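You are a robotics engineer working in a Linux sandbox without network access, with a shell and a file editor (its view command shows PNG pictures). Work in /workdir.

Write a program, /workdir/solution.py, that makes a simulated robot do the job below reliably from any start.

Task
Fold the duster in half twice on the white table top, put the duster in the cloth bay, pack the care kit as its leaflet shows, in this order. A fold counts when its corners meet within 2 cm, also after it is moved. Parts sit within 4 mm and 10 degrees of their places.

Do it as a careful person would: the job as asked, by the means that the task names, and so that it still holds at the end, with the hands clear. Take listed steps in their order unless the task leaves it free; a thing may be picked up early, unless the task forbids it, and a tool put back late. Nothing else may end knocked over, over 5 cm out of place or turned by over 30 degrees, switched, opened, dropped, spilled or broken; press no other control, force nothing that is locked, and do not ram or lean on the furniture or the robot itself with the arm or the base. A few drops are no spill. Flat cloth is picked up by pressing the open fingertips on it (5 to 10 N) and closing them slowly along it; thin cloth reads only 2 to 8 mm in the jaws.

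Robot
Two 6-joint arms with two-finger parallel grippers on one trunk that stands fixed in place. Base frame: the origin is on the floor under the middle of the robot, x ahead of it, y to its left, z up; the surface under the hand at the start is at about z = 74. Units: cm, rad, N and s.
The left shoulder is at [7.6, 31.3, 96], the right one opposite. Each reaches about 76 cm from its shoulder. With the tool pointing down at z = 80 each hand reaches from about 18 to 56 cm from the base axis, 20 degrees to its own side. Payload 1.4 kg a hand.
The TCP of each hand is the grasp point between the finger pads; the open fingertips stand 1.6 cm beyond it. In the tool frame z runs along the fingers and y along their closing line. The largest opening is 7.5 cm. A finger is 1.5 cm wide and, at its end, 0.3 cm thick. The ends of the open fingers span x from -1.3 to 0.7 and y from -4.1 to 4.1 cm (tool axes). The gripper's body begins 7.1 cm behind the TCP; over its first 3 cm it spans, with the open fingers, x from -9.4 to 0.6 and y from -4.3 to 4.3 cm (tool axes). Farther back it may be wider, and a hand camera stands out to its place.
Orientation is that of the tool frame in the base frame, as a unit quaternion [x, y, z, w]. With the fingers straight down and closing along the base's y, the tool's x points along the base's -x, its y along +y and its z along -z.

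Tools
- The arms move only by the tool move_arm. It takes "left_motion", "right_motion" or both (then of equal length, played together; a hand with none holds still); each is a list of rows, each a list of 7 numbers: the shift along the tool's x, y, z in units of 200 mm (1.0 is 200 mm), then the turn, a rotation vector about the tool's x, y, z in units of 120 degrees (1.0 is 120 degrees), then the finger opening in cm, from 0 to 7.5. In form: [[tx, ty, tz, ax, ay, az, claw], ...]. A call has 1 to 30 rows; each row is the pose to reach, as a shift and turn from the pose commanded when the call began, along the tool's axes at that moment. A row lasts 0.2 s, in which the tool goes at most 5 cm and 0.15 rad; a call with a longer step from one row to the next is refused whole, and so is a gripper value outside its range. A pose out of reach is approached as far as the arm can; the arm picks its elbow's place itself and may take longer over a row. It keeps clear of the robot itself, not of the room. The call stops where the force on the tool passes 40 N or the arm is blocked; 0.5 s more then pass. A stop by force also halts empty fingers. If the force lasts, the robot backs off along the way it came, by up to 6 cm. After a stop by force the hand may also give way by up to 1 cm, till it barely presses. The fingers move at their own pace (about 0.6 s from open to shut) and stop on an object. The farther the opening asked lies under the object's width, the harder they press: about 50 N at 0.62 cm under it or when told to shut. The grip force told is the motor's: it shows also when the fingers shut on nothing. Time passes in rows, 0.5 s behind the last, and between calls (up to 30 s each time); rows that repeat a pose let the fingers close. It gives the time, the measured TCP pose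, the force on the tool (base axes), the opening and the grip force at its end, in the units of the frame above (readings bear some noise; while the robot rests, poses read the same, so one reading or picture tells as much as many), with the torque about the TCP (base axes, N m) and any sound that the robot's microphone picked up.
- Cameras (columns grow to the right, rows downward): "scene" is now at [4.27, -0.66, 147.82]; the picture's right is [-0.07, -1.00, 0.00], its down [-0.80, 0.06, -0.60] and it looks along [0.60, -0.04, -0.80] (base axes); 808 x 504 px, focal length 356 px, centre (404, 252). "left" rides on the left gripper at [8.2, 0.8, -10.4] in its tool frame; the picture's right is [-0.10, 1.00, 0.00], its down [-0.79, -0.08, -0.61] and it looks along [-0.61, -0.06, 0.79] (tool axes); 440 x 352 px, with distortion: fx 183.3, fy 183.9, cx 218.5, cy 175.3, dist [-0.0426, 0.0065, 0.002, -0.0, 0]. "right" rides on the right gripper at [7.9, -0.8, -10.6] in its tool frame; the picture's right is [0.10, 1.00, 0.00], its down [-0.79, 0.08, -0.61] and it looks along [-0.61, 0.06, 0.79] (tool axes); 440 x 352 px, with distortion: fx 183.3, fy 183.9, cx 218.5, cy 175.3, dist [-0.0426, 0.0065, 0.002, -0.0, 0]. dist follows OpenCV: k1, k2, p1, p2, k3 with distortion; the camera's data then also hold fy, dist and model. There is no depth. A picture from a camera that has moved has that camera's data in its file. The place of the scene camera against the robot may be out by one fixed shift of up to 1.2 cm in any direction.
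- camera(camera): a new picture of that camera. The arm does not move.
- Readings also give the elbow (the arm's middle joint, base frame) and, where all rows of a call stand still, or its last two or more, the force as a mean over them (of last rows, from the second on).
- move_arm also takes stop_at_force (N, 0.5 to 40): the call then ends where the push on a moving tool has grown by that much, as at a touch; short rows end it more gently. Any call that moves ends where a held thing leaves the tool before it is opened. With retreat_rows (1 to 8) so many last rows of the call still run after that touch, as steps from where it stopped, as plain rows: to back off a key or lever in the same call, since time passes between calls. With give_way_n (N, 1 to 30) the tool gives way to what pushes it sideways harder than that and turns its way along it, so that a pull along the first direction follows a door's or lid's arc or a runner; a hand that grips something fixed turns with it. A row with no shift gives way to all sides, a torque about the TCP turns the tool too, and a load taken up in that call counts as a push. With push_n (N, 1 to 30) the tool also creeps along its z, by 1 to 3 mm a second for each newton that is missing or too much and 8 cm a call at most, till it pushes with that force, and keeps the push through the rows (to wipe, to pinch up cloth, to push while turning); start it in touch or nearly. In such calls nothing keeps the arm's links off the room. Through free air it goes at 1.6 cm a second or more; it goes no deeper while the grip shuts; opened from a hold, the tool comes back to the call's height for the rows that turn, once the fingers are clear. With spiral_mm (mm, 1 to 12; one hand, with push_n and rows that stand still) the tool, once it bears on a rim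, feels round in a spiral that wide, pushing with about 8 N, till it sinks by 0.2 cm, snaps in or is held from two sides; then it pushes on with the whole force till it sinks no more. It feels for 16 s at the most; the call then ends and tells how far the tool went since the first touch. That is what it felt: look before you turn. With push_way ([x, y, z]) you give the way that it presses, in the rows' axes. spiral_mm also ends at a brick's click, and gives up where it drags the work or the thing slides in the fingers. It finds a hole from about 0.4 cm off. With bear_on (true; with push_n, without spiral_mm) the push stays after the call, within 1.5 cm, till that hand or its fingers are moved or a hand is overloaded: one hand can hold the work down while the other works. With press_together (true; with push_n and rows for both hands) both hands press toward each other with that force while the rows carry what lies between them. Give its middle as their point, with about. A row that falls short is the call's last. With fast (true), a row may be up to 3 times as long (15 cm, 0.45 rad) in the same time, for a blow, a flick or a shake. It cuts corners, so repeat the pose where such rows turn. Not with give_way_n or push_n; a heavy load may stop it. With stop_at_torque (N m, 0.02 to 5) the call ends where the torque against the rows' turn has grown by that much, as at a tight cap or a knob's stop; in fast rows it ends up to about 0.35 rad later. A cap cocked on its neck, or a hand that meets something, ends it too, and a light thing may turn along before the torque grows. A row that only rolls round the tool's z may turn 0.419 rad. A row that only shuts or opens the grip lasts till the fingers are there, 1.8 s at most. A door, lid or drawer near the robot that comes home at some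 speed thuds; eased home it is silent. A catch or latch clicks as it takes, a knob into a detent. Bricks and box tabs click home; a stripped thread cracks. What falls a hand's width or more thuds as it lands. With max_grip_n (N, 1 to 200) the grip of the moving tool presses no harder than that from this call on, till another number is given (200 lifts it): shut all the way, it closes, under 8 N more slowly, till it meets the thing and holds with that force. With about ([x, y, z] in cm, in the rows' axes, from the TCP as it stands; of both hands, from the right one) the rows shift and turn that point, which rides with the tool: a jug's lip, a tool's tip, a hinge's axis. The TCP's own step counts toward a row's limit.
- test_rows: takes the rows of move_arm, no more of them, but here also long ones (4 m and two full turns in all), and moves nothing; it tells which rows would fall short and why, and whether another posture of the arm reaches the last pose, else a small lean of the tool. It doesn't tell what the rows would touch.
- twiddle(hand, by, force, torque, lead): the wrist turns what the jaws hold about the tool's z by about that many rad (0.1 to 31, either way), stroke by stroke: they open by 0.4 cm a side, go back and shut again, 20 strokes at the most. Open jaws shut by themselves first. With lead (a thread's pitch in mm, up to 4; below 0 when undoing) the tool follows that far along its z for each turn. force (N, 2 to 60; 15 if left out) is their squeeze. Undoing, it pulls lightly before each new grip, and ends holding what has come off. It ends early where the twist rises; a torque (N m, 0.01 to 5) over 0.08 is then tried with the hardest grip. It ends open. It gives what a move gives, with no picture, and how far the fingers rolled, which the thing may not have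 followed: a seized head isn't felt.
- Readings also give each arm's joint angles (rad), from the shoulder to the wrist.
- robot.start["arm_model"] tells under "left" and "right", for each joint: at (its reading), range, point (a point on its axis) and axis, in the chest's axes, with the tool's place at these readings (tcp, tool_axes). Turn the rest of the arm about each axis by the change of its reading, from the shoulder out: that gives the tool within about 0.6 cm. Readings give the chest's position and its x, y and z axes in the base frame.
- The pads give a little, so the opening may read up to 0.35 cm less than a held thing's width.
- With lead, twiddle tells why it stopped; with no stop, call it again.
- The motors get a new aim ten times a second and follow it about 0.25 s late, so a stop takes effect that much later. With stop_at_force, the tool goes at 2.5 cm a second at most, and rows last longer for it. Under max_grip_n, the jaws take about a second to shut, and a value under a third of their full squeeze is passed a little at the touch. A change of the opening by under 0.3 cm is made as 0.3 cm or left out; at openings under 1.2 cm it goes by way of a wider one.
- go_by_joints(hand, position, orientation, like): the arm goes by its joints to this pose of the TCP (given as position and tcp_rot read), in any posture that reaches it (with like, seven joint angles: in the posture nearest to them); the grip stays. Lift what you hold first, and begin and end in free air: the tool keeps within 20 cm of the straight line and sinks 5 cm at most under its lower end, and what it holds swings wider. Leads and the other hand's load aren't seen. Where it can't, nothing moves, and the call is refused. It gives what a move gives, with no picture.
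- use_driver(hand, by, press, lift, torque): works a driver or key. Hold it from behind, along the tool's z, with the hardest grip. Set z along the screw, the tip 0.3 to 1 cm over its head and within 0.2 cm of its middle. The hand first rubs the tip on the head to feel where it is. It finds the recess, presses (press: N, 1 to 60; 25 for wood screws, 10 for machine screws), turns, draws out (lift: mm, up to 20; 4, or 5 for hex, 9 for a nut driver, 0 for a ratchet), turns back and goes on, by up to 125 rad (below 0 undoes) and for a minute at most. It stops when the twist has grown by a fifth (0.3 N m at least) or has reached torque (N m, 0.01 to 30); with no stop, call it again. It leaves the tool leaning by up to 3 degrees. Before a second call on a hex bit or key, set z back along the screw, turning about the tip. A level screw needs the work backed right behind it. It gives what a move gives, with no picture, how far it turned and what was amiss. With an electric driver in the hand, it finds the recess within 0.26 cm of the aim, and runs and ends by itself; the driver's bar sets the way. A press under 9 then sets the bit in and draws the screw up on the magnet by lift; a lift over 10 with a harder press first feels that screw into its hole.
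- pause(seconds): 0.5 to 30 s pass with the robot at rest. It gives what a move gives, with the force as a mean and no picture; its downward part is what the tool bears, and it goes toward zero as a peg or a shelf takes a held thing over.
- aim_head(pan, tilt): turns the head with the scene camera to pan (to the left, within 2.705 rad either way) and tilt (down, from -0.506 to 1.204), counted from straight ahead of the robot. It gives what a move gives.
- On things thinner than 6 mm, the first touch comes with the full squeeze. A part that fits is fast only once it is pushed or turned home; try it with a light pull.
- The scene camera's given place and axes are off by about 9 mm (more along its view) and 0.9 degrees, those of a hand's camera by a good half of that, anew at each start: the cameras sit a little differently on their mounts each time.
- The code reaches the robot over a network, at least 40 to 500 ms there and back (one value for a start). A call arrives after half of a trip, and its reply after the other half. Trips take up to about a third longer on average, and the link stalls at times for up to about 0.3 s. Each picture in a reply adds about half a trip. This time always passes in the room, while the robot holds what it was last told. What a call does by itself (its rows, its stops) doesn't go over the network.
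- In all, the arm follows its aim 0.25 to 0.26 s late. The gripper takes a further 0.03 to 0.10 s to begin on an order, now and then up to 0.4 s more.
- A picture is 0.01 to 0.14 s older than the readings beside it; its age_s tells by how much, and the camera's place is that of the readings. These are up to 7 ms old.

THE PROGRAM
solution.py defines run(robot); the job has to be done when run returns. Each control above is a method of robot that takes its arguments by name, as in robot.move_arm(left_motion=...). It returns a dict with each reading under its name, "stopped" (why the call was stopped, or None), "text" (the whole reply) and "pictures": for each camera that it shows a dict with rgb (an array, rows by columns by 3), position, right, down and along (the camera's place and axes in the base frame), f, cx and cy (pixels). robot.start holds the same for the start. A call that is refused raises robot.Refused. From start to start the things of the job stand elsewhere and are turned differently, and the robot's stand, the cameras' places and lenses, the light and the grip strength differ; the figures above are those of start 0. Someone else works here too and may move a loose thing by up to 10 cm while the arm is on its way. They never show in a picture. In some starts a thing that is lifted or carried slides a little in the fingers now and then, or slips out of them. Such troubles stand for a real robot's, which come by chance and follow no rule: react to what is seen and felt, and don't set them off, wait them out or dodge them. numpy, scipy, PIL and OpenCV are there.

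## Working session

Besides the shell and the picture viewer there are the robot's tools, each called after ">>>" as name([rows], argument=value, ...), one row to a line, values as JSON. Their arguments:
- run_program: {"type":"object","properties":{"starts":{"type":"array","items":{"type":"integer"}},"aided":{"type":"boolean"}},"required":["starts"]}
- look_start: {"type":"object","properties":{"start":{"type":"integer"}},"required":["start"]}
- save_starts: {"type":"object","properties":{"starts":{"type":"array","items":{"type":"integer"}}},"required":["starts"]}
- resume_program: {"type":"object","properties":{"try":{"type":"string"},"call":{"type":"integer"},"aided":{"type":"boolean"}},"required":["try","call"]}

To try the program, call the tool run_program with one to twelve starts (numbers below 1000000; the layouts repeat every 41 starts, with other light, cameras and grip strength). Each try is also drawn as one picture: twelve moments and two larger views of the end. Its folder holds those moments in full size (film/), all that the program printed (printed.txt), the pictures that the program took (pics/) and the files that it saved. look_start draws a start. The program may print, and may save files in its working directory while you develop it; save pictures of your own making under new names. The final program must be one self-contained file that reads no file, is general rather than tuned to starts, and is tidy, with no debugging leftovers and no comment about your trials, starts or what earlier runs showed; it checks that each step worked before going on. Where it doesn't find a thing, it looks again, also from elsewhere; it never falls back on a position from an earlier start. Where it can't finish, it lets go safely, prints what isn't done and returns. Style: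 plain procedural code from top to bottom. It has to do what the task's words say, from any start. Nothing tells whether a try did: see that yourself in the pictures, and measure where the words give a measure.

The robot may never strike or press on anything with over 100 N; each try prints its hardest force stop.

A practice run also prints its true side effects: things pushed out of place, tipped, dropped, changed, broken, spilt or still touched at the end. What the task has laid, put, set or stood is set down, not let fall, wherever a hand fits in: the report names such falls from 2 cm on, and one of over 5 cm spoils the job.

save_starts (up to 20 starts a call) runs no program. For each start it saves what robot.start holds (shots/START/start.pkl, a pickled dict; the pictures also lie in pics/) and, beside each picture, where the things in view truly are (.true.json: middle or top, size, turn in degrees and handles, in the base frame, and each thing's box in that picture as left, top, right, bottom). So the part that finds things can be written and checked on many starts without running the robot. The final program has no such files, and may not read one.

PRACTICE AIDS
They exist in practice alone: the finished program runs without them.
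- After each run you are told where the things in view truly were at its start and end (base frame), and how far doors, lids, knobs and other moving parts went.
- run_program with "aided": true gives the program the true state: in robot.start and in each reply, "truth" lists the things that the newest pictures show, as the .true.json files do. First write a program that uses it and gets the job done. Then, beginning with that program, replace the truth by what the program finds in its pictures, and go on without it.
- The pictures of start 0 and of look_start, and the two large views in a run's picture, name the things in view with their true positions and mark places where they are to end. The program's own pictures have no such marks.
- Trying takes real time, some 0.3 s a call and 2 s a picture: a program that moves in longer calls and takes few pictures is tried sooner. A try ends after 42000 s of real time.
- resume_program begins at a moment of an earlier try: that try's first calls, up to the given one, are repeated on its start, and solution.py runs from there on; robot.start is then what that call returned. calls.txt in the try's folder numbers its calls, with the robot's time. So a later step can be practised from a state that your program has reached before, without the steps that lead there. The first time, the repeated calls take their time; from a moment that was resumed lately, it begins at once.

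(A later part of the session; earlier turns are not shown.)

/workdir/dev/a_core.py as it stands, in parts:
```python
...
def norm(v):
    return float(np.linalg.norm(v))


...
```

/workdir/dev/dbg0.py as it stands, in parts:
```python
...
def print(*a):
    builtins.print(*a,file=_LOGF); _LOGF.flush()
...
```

View /tmp/m.png

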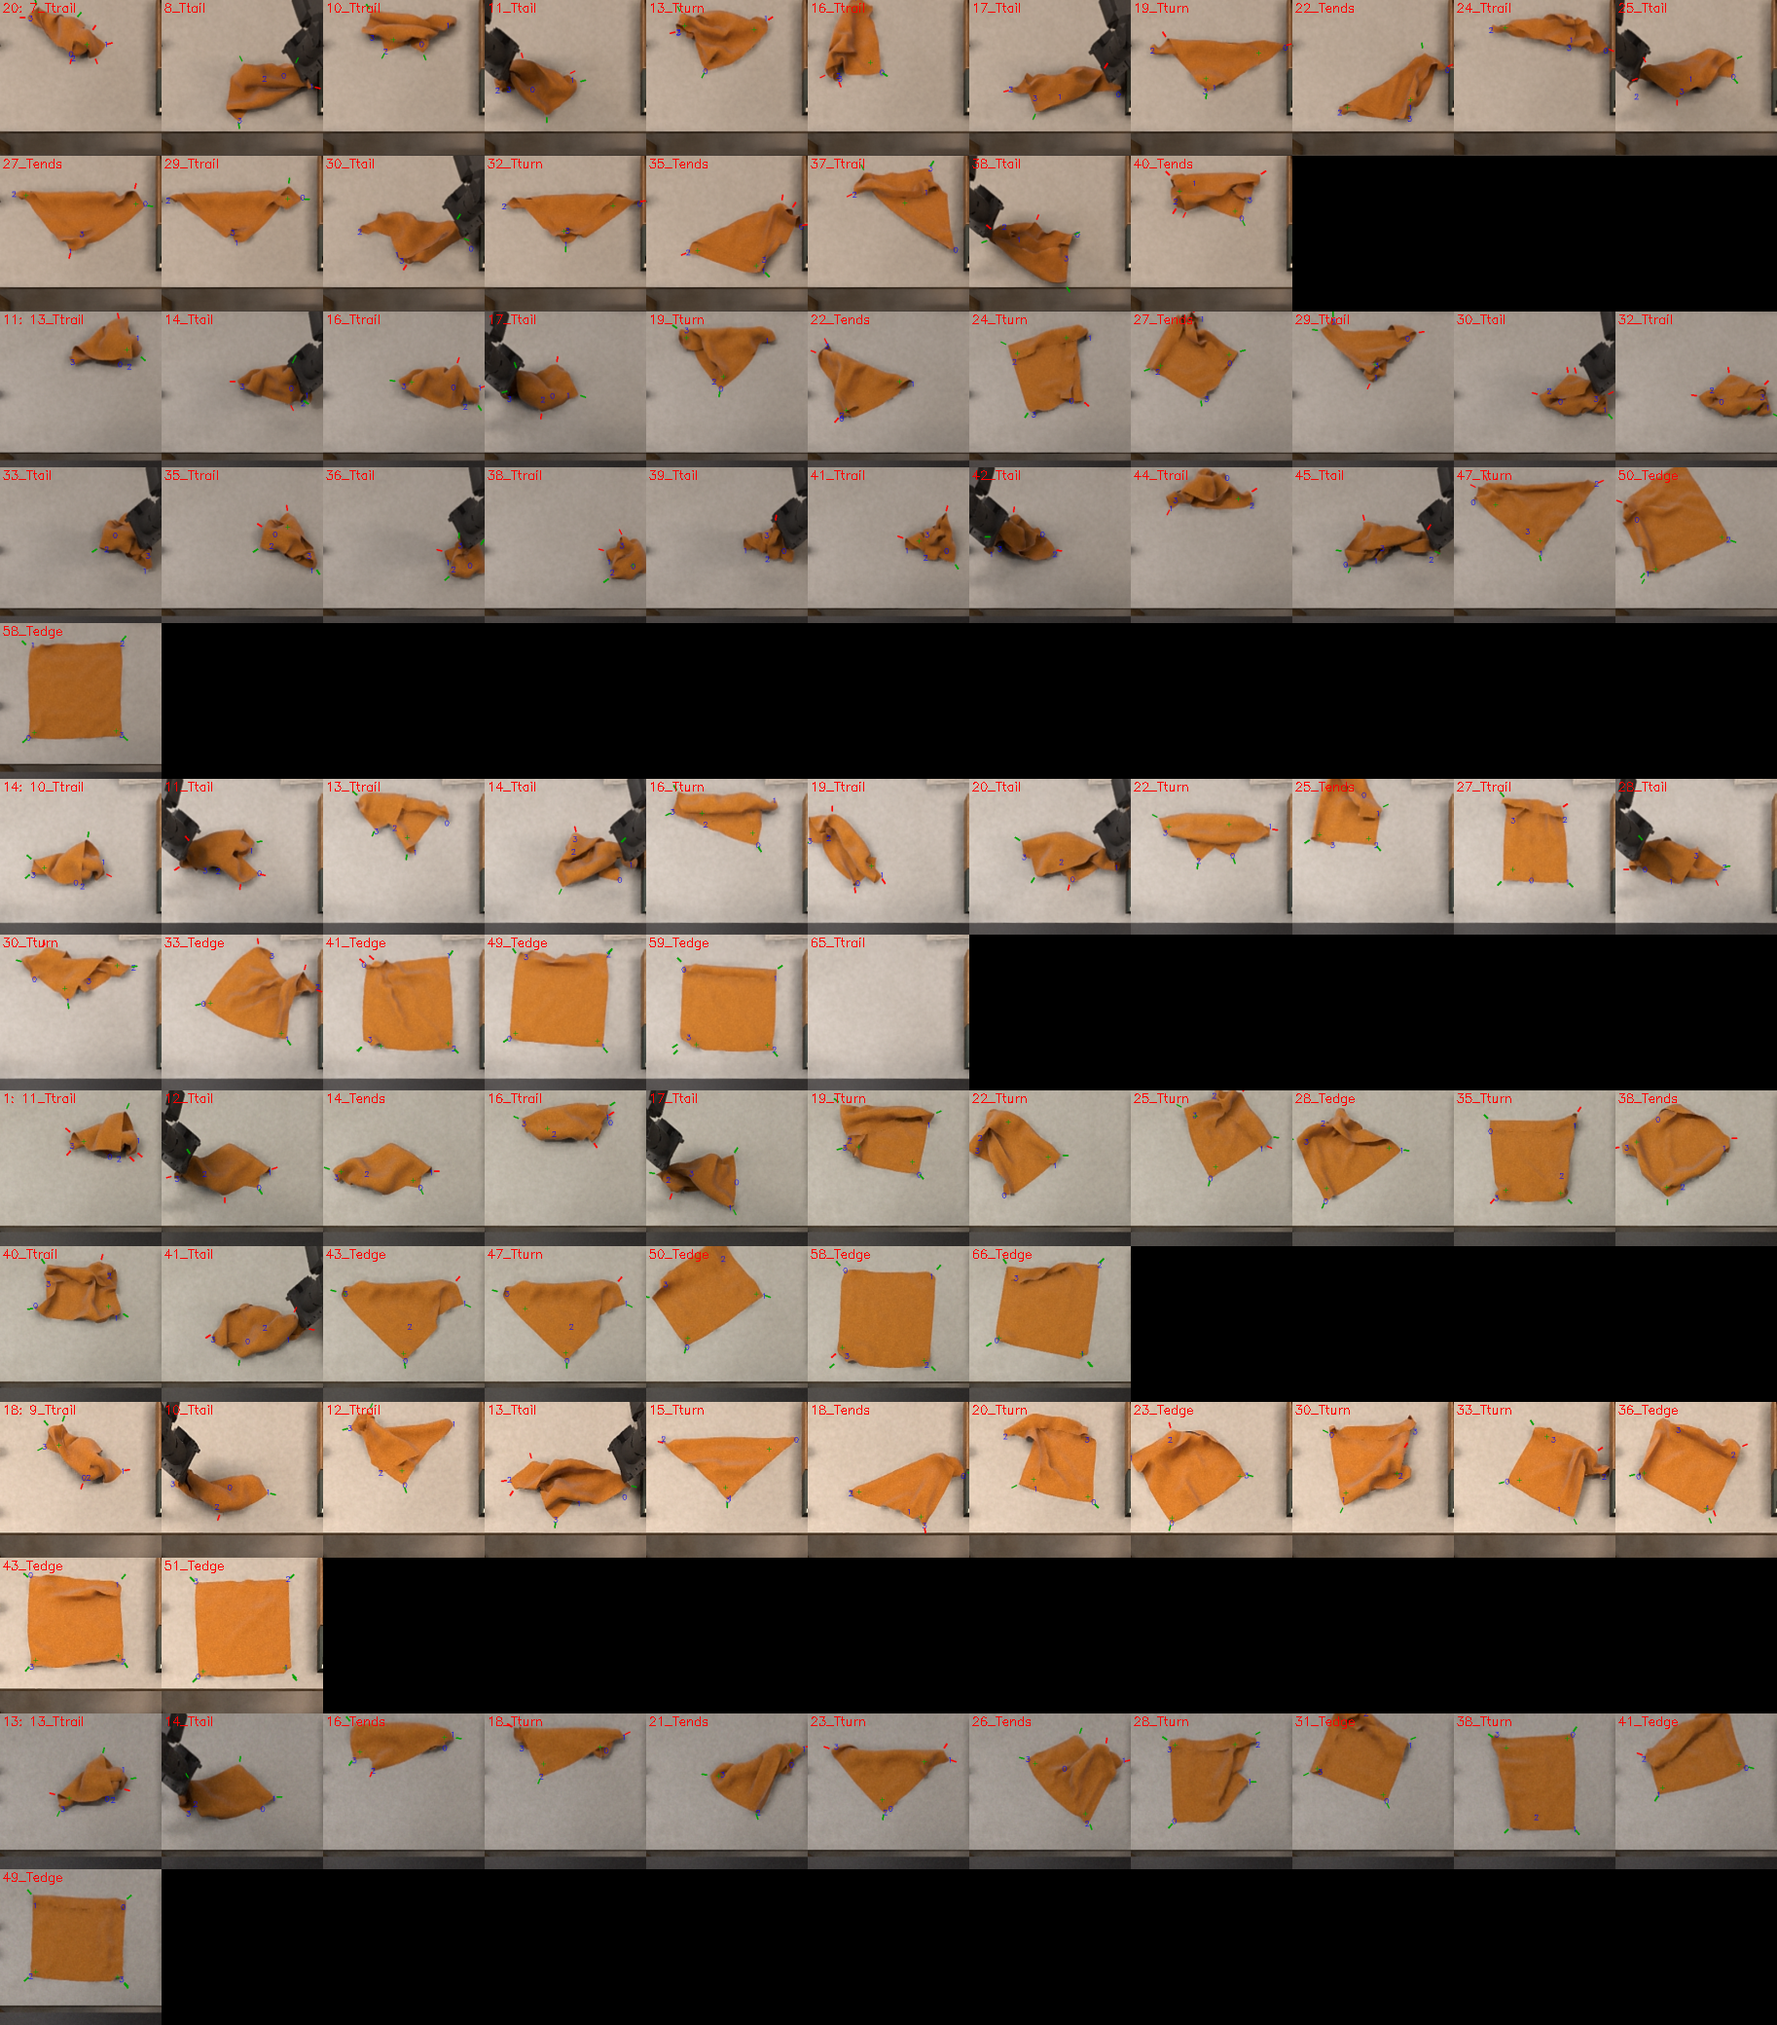

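```bash
cd /workdir/dev; cat > t30.py <<'EOF'
import glob,re,sys,numpy as np,cv2,ast
rows=[]
for d in sorted(sum([glob.glob('/workdir/runs/'+g) for g in sys.argv[1].split(',')],[])):
    L=open(d+'/log.txt').read().split('\n')
    for i,l in enumerate(L):
        m=re.search(r'top (\d+) turn (\(.*\)) area (\d+)',l)
        if not m: continue
        near=L[i+1].split()[-2]; way=L[i+1].split()[-1]; C=np.array(ast.literal_eval(m.group(2))[0]); g={}; sp={}
        for j in range(i+1,len(L)):
            p=re.search(r'pinch (\w+) \[(.*?)\].* gap (\S+)',L[j])
            if p: g[p.group(1)]=float(p.group(3)); sp[p.group(1)]=np.array(p.group(2).split(),float)
            q=re.search(r'top (\d+) loop .* area (\d+)',L[j])
            if q: break
        nxt=re.search(r'top \d+ (\w+)',L[j+1]); nxt=nxt.group(1) if nxt else '-'
        if near not in sp or not q: continue
        far='left' if near=='right' else 'right'
        D=np.sort(np.linalg.norm(C[:,:2]-sp[near],axis=1))
        rows.append((nxt,d.split('/')[-1].replace('_start','/'),int(m.group(1)),round(int(m.group(3))/8.29),near[0]+way,g[near],g.get(far),D[:2].round(1).tolist(),round(int(q.group(2))/8.29),d,int(q.group(1))))
rows.sort(key=lambda r:r[7][1]); ims=[]
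for r in rows:
    print(*r[:9])
    if len(sys.argv)>2 and eval(sys.argv[2]):
        im=np.hstack([cv2.imread(glob.glob(f'{r[9]}/s{n:03d}_T*')[0]) for n in (r[2],r[10])]); im=cv2.resize(im,None,fx=.64,fy=.64,interpolation=cv2.INTER_AREA)
        cv2.putText(im,'%s:%d %s %s %s %s'%(r[1],r[2],r[4],r[5],r[6],r[0]),(2,178),0,.45,(0,0,255),1); ims.append(np.pad(im,((0,3),(0,6),(0,0))))
if ims:
    ims+=[ims[0]*0]*(-len(ims)%5); cv2.imwrite('/tmp/m.png',np.vstack([np.hstack(ims[i:i+5]) for i in range(0,len(ims),5)]))
EOF
python3 t30.py '184*,185*' 'r[7][1]<13' | column -c 200
```

```text
bash: column: command not found
Exception ignored on flushing sys.stdout:
BrokenPipeError: [Errno 32] Broken pipe
```

View /tmp/m.png

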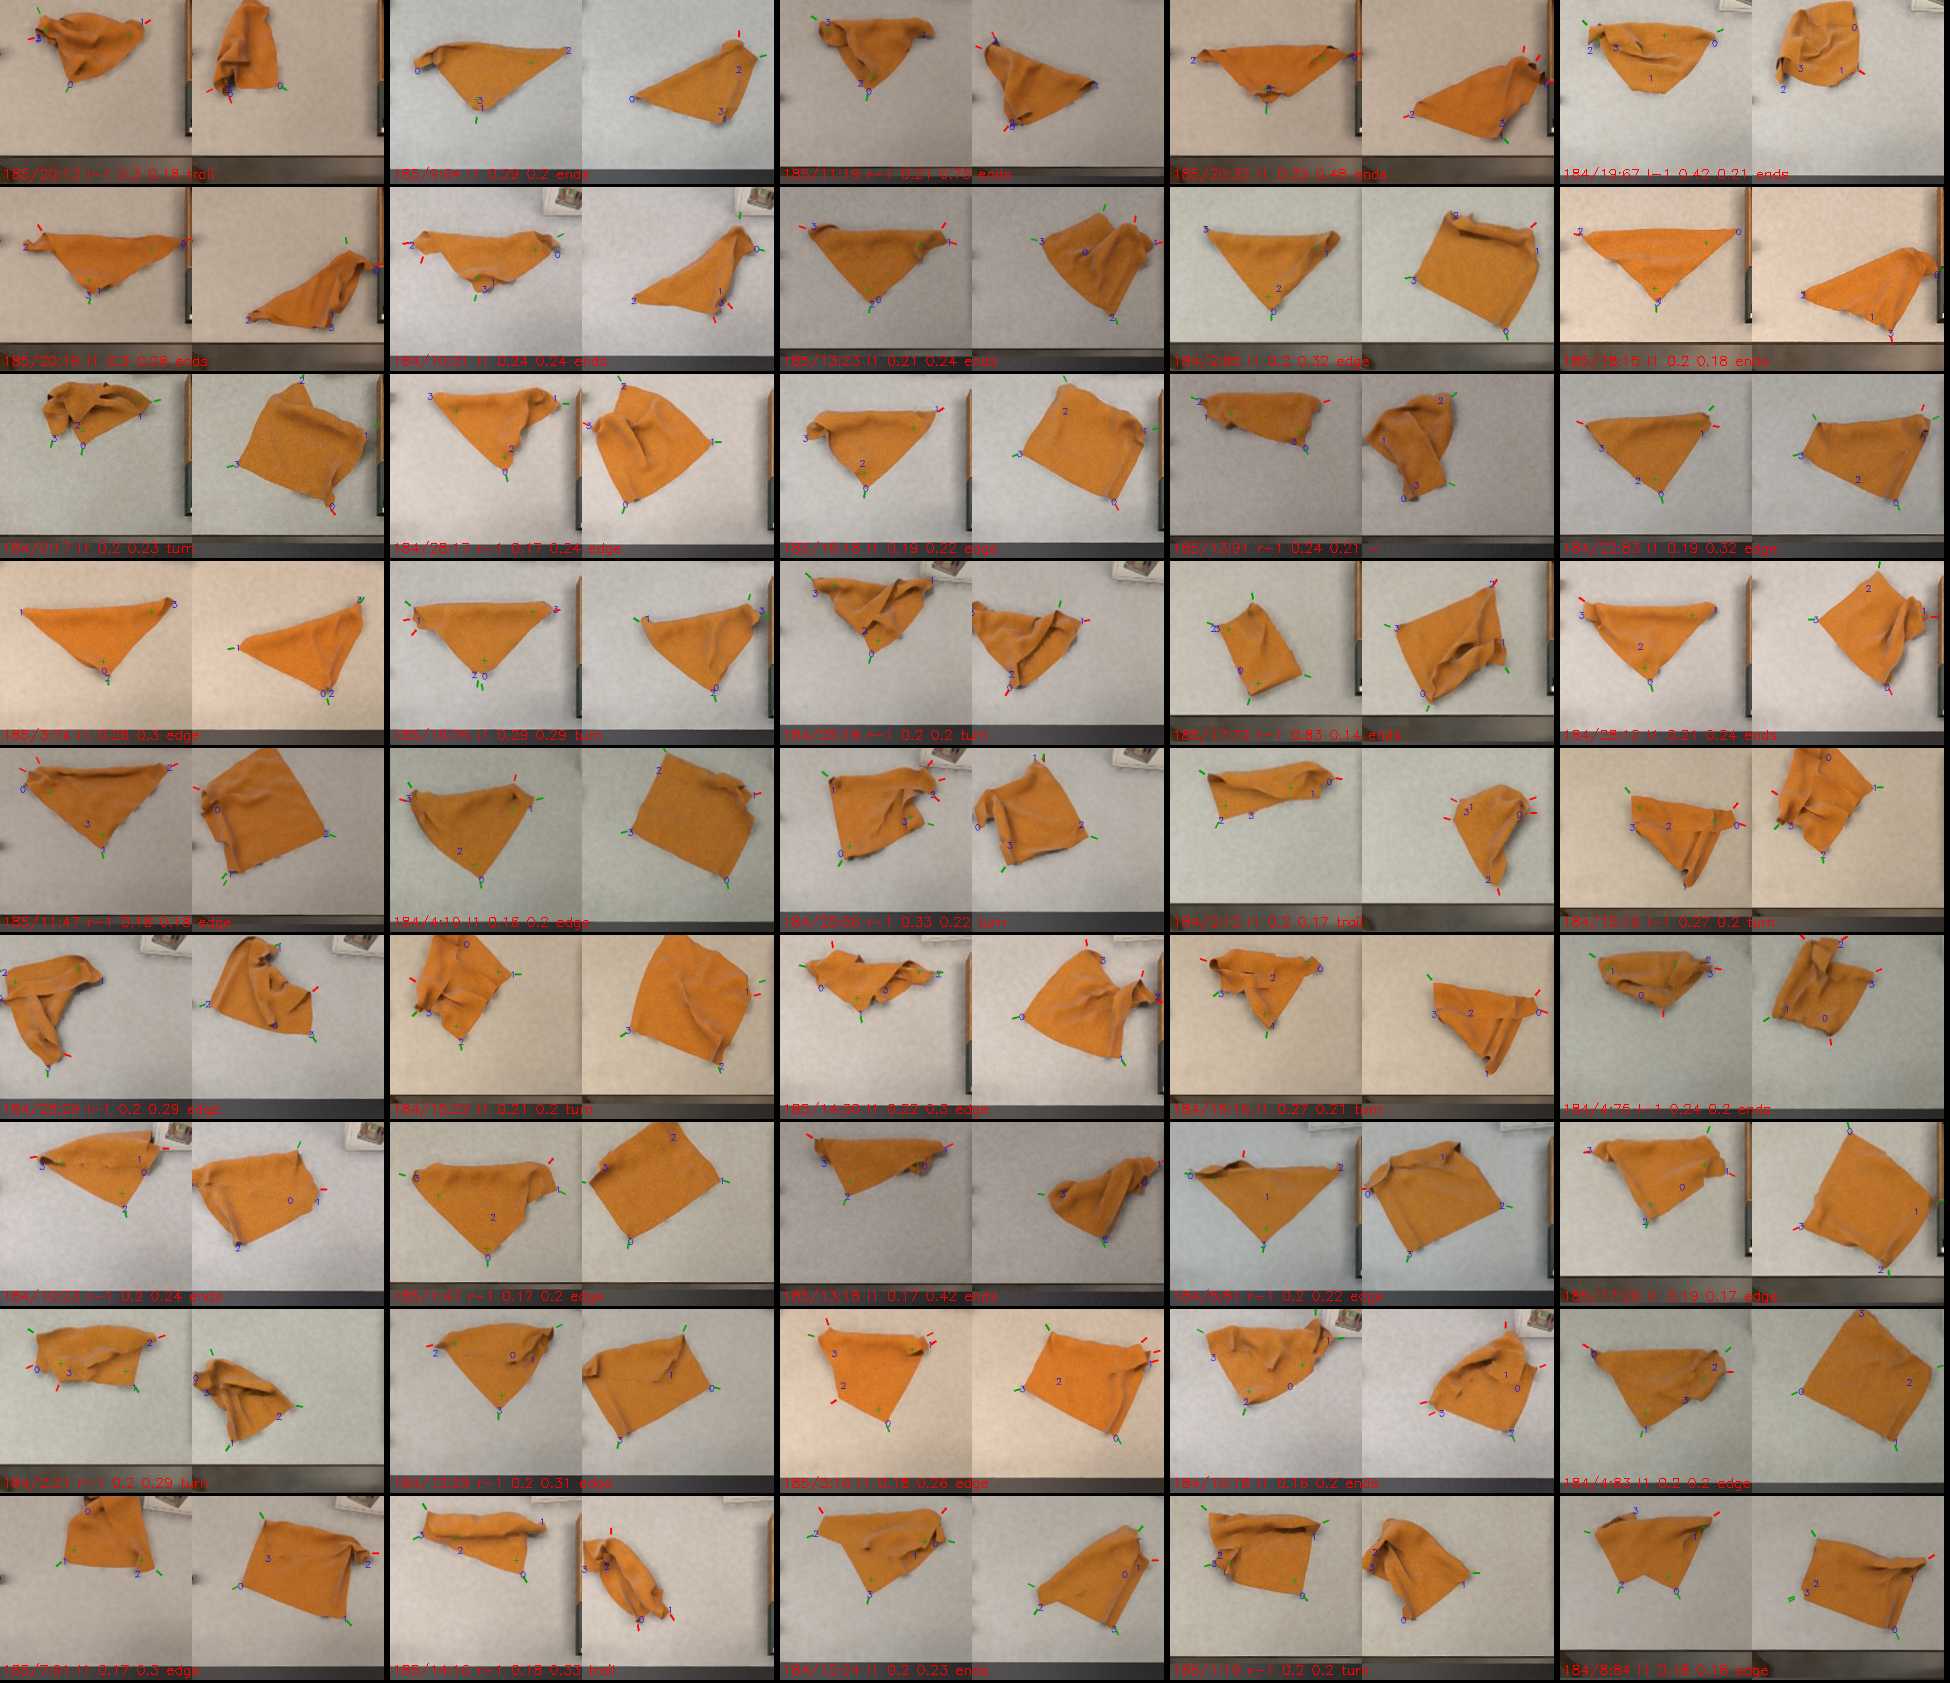

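```bash
cd /workdir/runs; awk '$1>1000 && $1<1600' 185_start1/log.txt | grep -v "bear\|servo" | cut -c1-210 | head -70; echo; echo ==== 9; awk '$1>1090' 185_start9/log.txt | grep -E "tin|cork|yellow|PLAY|foam|seat" | cut -c1-200 | head -50
```

```text
1004.7 top 65 loop ([[33.5, 15.4, 75.3], [29.3, -11.0, 74.1], [56.6, -16.4, 74.1], [52.7, 9.4, 74.1]], 0.87, 76.3) area 755 [26.8, 27.8, 26.1, 20.2, 39.3, 31.0]
1004.7 top 66 edge ([[33.5, 15.4, 75.3], [29.3, -11.0, 74.1], [56.6, -16.4, 74.1], [52.7, 9.4, 74.1]], 0.87, 76.3) area 755 [26.8, 27.8, 26.1, 20.2, 39.3, 31.0]
1004.7 EDGE False
1007.7 MARK edge66
1014.5 corner left 0.79 [33.63 15.98] [0. 0.] -0.01 (0, array([ 0.3, -1. ])) 
1014.5 corner right 0.80 [ 28.14 -12.63] [-0.3  0.5] -0.01 (1, array([1.9, 0.7])) 
1027.5    pinch left [34.72 14.24] open 5.2 down [0.1  0.09 0.12] got [ 2.04 -0.39  0.17] gap 0.2 (0, [0.1, 0.8, 0.9])
1027.5    pinch right [ 29.5  -10.93] open 5.2 down [-0.02 -0.08  0.14] got [ 2.09 -0.42  0.36] gap 0.15 (1, [0.1, 0.4, 1.3])
1027.5    edge 28.70 span 26.01 True 0.2 0.15
1040.4 corner left 0.57 [43.  14.9] [-3.9  0.8] 0.16 (3, array([-1. , -2.5])) BLUNT
1040.4 corner right 0.76 [ 43.  -13.9] [-0.7  1.6] 0.03 (2, array([ 0.2, -0.1])) 
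1040.4 FAR [-3.2 28. ] 28.18226392609366 ([[33.7, 14.8, 81.5], [33.7, -11.4, 82.0], [42.1, -12.0, 74.1], [37.7, 13.6, 75.6]], 0.46, 82.0)
1045.0 taut at 25.4 0.2 0.15
1054.0 corner left 0.55 [54.36 12.83] [0. 0.] 0.00 (0, array([ 1.4, -1.4])) 
1054.0 corner right 0.65 [ 54.36 -15.97] [-0.8 -0.4] -0.16 (1, array([-1.7,  2. ])) 
1054.0 SMOOTH ([[55.3, 11.8, 77.0], [51.4, -14.0, 76.0], [28.0, -12.7, 75.0], [34.8, 11.9, 74.1]], 0.81, 77.0)
1060.3    pat levels {'right': np.float64(0.3372162395044711)} [[0.7, 0.8, 3.0]]
1065.0 corner right 0.55 [ 53.56 -16.37] [0. 0.] 0.00 (1, array([-1.8,  2. ])) 
1079.9 top 74 loop ([[55.3, 11.8, 77.0], [51.5, -13.9, 76.1], [28.0, -12.7, 75.0], [34.8, 11.9, 74.1]], 0.8, 77.0) area 677 [26.0, 23.6, 25.5, 20.7, 36.7, 30.8]
1079.9 Not done: folding the duster and putting it in the cloth bay (time).
1081.7 shift left pot pitch 30 cost 1.53 [34.53 32.89 76.9 ] [ 28.19 -20.28  76.9 ]
1088.1 look pot 0.58 [ 0.03  0.01 -0.  ] [34.1, 33.1, 76.9]
1091.8 look pot 0.58 [-0.24 -0.   -0.  ] [34.1, 33.1, 76.9]
1096.4 gripped left p [33.58 32.91 79.02] aim [33.49 32.71 78.89] F [-0.5, 0.2, 0.2] T [0.02, 0.02, -0.01] gap 3.05 49.8 None
1096.4 in hand 0.60 [ 0.4 -0.   2.2] [0. 0. 0.] [0. 0. 0.]
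1102.1 in hand 0.48 [ 0.4 -0.   2.2] [-0.31 -0.01  0.11] [ 0.   -1.98 -0.03]
1104.5 stood left p [ 28.43 -19.17  79.38] aim [ 27.79 -19.38  78.68] F [-0.3, 1.6, -0.3] T [-0.04, -0.03, -0.01] gap 3.05 50.6 None
1114.5 insert pot pitch 0 cost 0.51 [ 28.83 -20.08  76.9 ] -30.0 0.0
1122.3 look pot 0.75 [-0.26  0.4  -0.  ] [28.2, -19.6, 76.9]
1126.0 look pot 0.73 [-0.06  0.01 -0.  ] [28.2, -19.6, 76.9]
1130.4 gripped right p [ 28.41 -19.72  79.18] aim [ 27.91 -19.84  79.17] F [1.0, 0.4, 0.6] T [0.02, 0.01, -0.04] gap 3.1 50.0 None
1130.4 in hand 0.73 [-0.09  0.    2.28] [0. 0. 0.] [0. 0. 0.]
1133.1    PLAY stopped in row 5 (right hand): the held thing left the tool; the commanded pose is now the measured one []
1137.9 search pot 1 0.27 [ 29.6 -25.3  76.9] 0.50 [ 30.2 -24.4  75.6] [29.6, -24.0, 75.6]
1145.9 search pot 3 0.21 [ 29.8 -25.8  76.9] 0.51 [ 29.9 -24.3  75.6] [29.6, -24.0, 75.6]
1153.3 search pot 1 0.26 [ 29.5 -25.3  76.9] 0.50 [ 30.1 -24.4  75.6] [29.6, -24.0, 75.6]
1161.4 search pot 3 0.20 [ 29.8 -25.8  76.9] 0.53 [ 29.9 -24.3  75.6] [29.6, -24.0, 75.6]
1161.4 shift right pot pitch -90 cost 3.25 [ 29.92 -24.34  75.6 ] [ 35.69 -21.78  75.6 ]
1170.4 look pot 0.60 [-0.02  0.26 -0.  ] [29.6, -24.0, 75.6]
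1173.2 look pot 0.75 [ 0.01 -0.03 -0.  ] [29.6, -24.0, 75.6]
1175.7 gripped right p [ 30.46 -25.52  76.48] aim [ 30.42 -25.59  76.32] F [0.2, -0.5, 1.0] T [-0.02, 0.02, 0.01] gap 3.1 50.3 None
1175.7 in hand 0.69 [-1.5 -0.   0.9] [0. 0. 0.] [0. 0. 0.]
1180.8 in hand 0.82 [-1.5 -0.   0.9] [0. 0. 0.] [0. 0. 0.]
1183.0 stood right p [ 34.39 -22.07  76.44] aim [ 34.24 -22.18  76.21] F [-1.5, 1.0, 3.2] T [0.01, 0.01, 0.0] gap 3.08 50.1 None
1190.4 shift right pot pitch -45 cost 2.40 [ 35.84 -21.67  75.6 ] [ 29.69 -21.78  76.9 ]
1199.9 look pot 0.78 [0.05 0.23 0.  ] [35.4, -21.2, 75.6]
1202.7 look pot 0.75 [-0.05  0.25  0.  ] [35.4, -21.2, 75.6]
1207.5 gripped right p [ 33.87 -21.88  76.22] aim [ 33.91 -21.8   76.19] F [0.0, -0.6, -0.6] T [0.04, -0.02, 0.02] gap 3.1 49.8 None
1207.5 in hand 0.74 [-1.01 -0.    1.94] [0. 0. 0.] [0. 0. 0.]
1211.2    PLAY stopped in row 10 (right hand): the held thing left the tool; the commanded pose is now the measured one []
1216.9 search pot 1 0.37 [ 30.5 -21.9  76.9] 0.58 [ 34.  -22.2  75.6] [33.5, -21.9, 75.6]
1225.2 search pot 3 0.25 [ 31.3 -22.7  76.9] 0.60 [ 33.9 -22.1  75.6] [33.5, -21.9, 75.6]
1225.2 shift right pot pitch -45 cost 3.16 [ 33.86 -22.13  75.6 ] [ 29.69 -21.78  76.9 ]
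1235.5 look pot 0.79 [0.22 0.23 0.  ] [33.5, -21.9, 75.6]
1239.2 look pot 0.70 [ 0.05 -0.04  0.  ] [33.5, -21.9, 75.6]
1241.7 gripped right p [ 31.92 -22.97  76.02] aim [ 31.76 -23.04  75.86] F [0.4, -0.5, -1.1] T [-0.03, 0.0, -0.02] gap 3.08 49.7 None
1241.7 in hand 0.73 [-1.43 -0.    2.04] [0. 0. 0.] [0. 0. 0.]
1249.2 in hand 0.74 [-1.43 -0.    2.04] [0. 0. 0.] [0. 0. 0.]
1251.3 stood right p [ 29.54 -21.41  79.46] aim [ 29.54 -21.37  79.06] F [0.0, 1.5, 2.9] T [0.04, 0.03, -0.03] gap 3.05 49.8 None
1261.4 insert pot pitch 0 cost 0.51 [ 29.69 -21.82  76.9 ] -30.0 0.0
1269.0 look pot 0.74 [-0.    0.06 -0.  ] [29.3, -21.6, 76.9]
1271.7 look pot 0.75 [-0.03 -0.07 -0.  ] [29.3, -21.6, 76.9]
1276.0 gripped right p [ 29.41 -21.93  79.24] aim [ 29.53 -21.91  79.31] F [0.7, -0.7, 0.2] T [0.01, -0.01, 0.02] gap 3.08 49.9 None
1276.0 in hand 0.75 [-0.26  0.    2.36] [0. 0. 0.] [0. 0. 0.]
1280.7 leans [(-1.0, 0, array([1, 1])), (-1.0, 1, array([-1, -1])), (-1.0, 2, array([ 1, -1])), (-1.0, 3, array([-1,  1]))]
1280.7 in hand 0.86 [-0.26  0.    2.36] [0. 0. 0.] [0. 0. 0.]
1280.7 caddy_from 0.89
1284.0 caddy_from 0.92
1285.6 caddy_from 0.91
1290.2 entered [1 1] -0.26 right p [ 34.4  -46.36  80.47] aim [ 34.38 -46.34  80.66] F [0.4, 1.2, -0.3] T [-0.05, 0.02, -0.04] gap 3.08 49.7 None

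==== 9
1105.0 Not done: folding the duster and putting it in the cloth bay (time).
1166.4    on foam 0.43
1170.3 search tin 1 0.69 [62.3 28.  76.3] 0.59 [61.9 27.8 76.9] [61.8, 27.5, 76.3]
1178.8 search tin 3 0.76 [62.3 28.  76.3] 0.57 [61.8 27.7 76.9] [61.8, 27.5, 76.3]
1183.4 search tin 1 0.67 [62.3 28.  76.3] 0.56 [61.9 27.8 76.9] [61.8, 27.5, 76.3]
1192.6 search tin 3 0.79 [62.3 28.  76.3] 0.57 [62.  27.7 76.9] [61.8, 27.5, 76.3]
1197.1 Not done: packing the part 'tin' (no hand can take it where it is).
1264.6    on foam 0.40
1268.2 search cork 1 0.73 [53.3 34.5 77.7] 0.44 [55.4 35.5 75.4] 0.23 [ 49.6 -41.   76.3] [52.9, 33.9, 77.7]
1276.1 search cork 3 0.75 [53.4 34.5 77.8] 0.38 [54.4 34.5 76.9] [52.9, 33.9, 77.7]
1280.0 search cork 1 0.72 [53.3 34.5 77.7] 0.42 [54.6 36.3 76.9] 0.24 [ 38.9 -41.   76.3] [52.9, 33.9, 77.7]
1288.5 search cork 3 0.76 [53.5 34.6 77.7] 0.39 [54.5 34.5 76.9] [52.9, 33.9, 77.7]
1292.7 Not done: packing the part 'cork' (no hand can take it where it is).
1358.9    on foam 0.52
1428.5    on foam 0.53
1428.5 shift left yellow pitch 20 cost 2.26 [36.87 27.35 77.  ] [ 27.82 -20.55  77.  ]
1433.5 look yellow 0.74 [-0.11 -0.15 -0.  ] [36.4, 26.7, 77.0]
1436.0 look yellow 0.80 [-0.17  0.2  -0.  ] [36.4, 26.7, 77.0]
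1457.2 insert yellow pitch -15 cost 0.88 [ 27.81 -20.87  77.  ] -90.0 0.0
1466.7 look yellow 0.75 [-0.31 -0.36 -0.  ] [27.4, -21.4, 77.0]
1470.0 look yellow 0.76 [ 0.13  0.08 -0.  ] [27.4, -21.4, 77.0]
1482.7 servo yellow [-4.71  0.98 -7.02] [-1.56 24.98  6.61] caddy [-0.4   0.34 -0.96] err [-0.45  0.32  0.07] [38.1, -49.5, 75.7]
1485.7    PLAY None ["right hand out of reach, approached as far as the arm can: row 4 (row 4: the arm would meet the robot's body; short by 2.3 cm and 0.122 rad)"]
1485.7 servo yellow [ 5.11 -0.13  2.95] [ 1.37 -8.73 -3.06] caddy [ 0.24  0.25 -0.08] err [0.46 0.84 0.88] [38.1, -49.5, 75.7]
1487.3 servo yellow [ 0.34 -0.11  0.42] [-0.22 -1.51 -0.56] caddy [ 0.27  0.24 -0.05] err [0.35 0.68 1.05] [38.1, -49.5, 75.7]
1488.7 servo yellow [-0.11 -0.12  0.12] [-0.11 -0.15 -0.17] caddy [0.27 0.15 0.02] err [0.32 0.67 1.04] [38.1, -49.5, 75.7]
1497.3 in pocket yellow 0.46 at 0.30 low 0.46
1497.3    on foam 0.51
1561.2    on foam 0.64
1566.5 search tin 1 0.67 [62.3 28.  76.3] 0.61 [62.1 27.9 76.9] [61.8, 27.5, 76.3]
1575.7 search tin 3 0.73 [62.3 28.  76.3] 0.60 [61.7 27.7 76.9] [61.8, 27.5, 76.3]
1580.5 search tin 1 0.66 [62.3 28.  76.3] 0.60 [62.  27.8 76.9] [61.8, 27.5, 76.3]
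1590.1 search tin 3 0.72 [62.2 28.  76.3] 0.60 [61.9 27.8 76.9] [61.8, 27.5, 76.3]
1594.8 Not done: packing the part 'tin' (no hand can take it where it is).
1596.8 search cork 1 0.71 [53.3 34.5 77.7] 0.43 [54.6 36.3 76.9] 0.23 [ 53.  -41.9  76.3] [52.9, 33.9, 77.7]
1605.5 search cork 3 0.77 [53.3 34.4 77.8] 0.41 [54.4 34.4 76.9] [52.9, 33.9, 77.7]
1609.6 search cork 1 0.72 [53.3 34.5 77.7] 0.44 [54.8 35.8 75.3] 0.24 [ 52.1 -41.   76.3] [52.9, 33.9, 77.7]
1618.4 search cork 3 0.77 [53.4 34.5 77.7] 0.43 [54.5 34.5 76.9] [52.9, 33.9, 77.7]
1622.5 Not done: packing the part 'cork' (no hand can take it where it is).
1624.3 In the cloth bay: nothing. Packed: pot, bottle, black, brown, yellow, white
```

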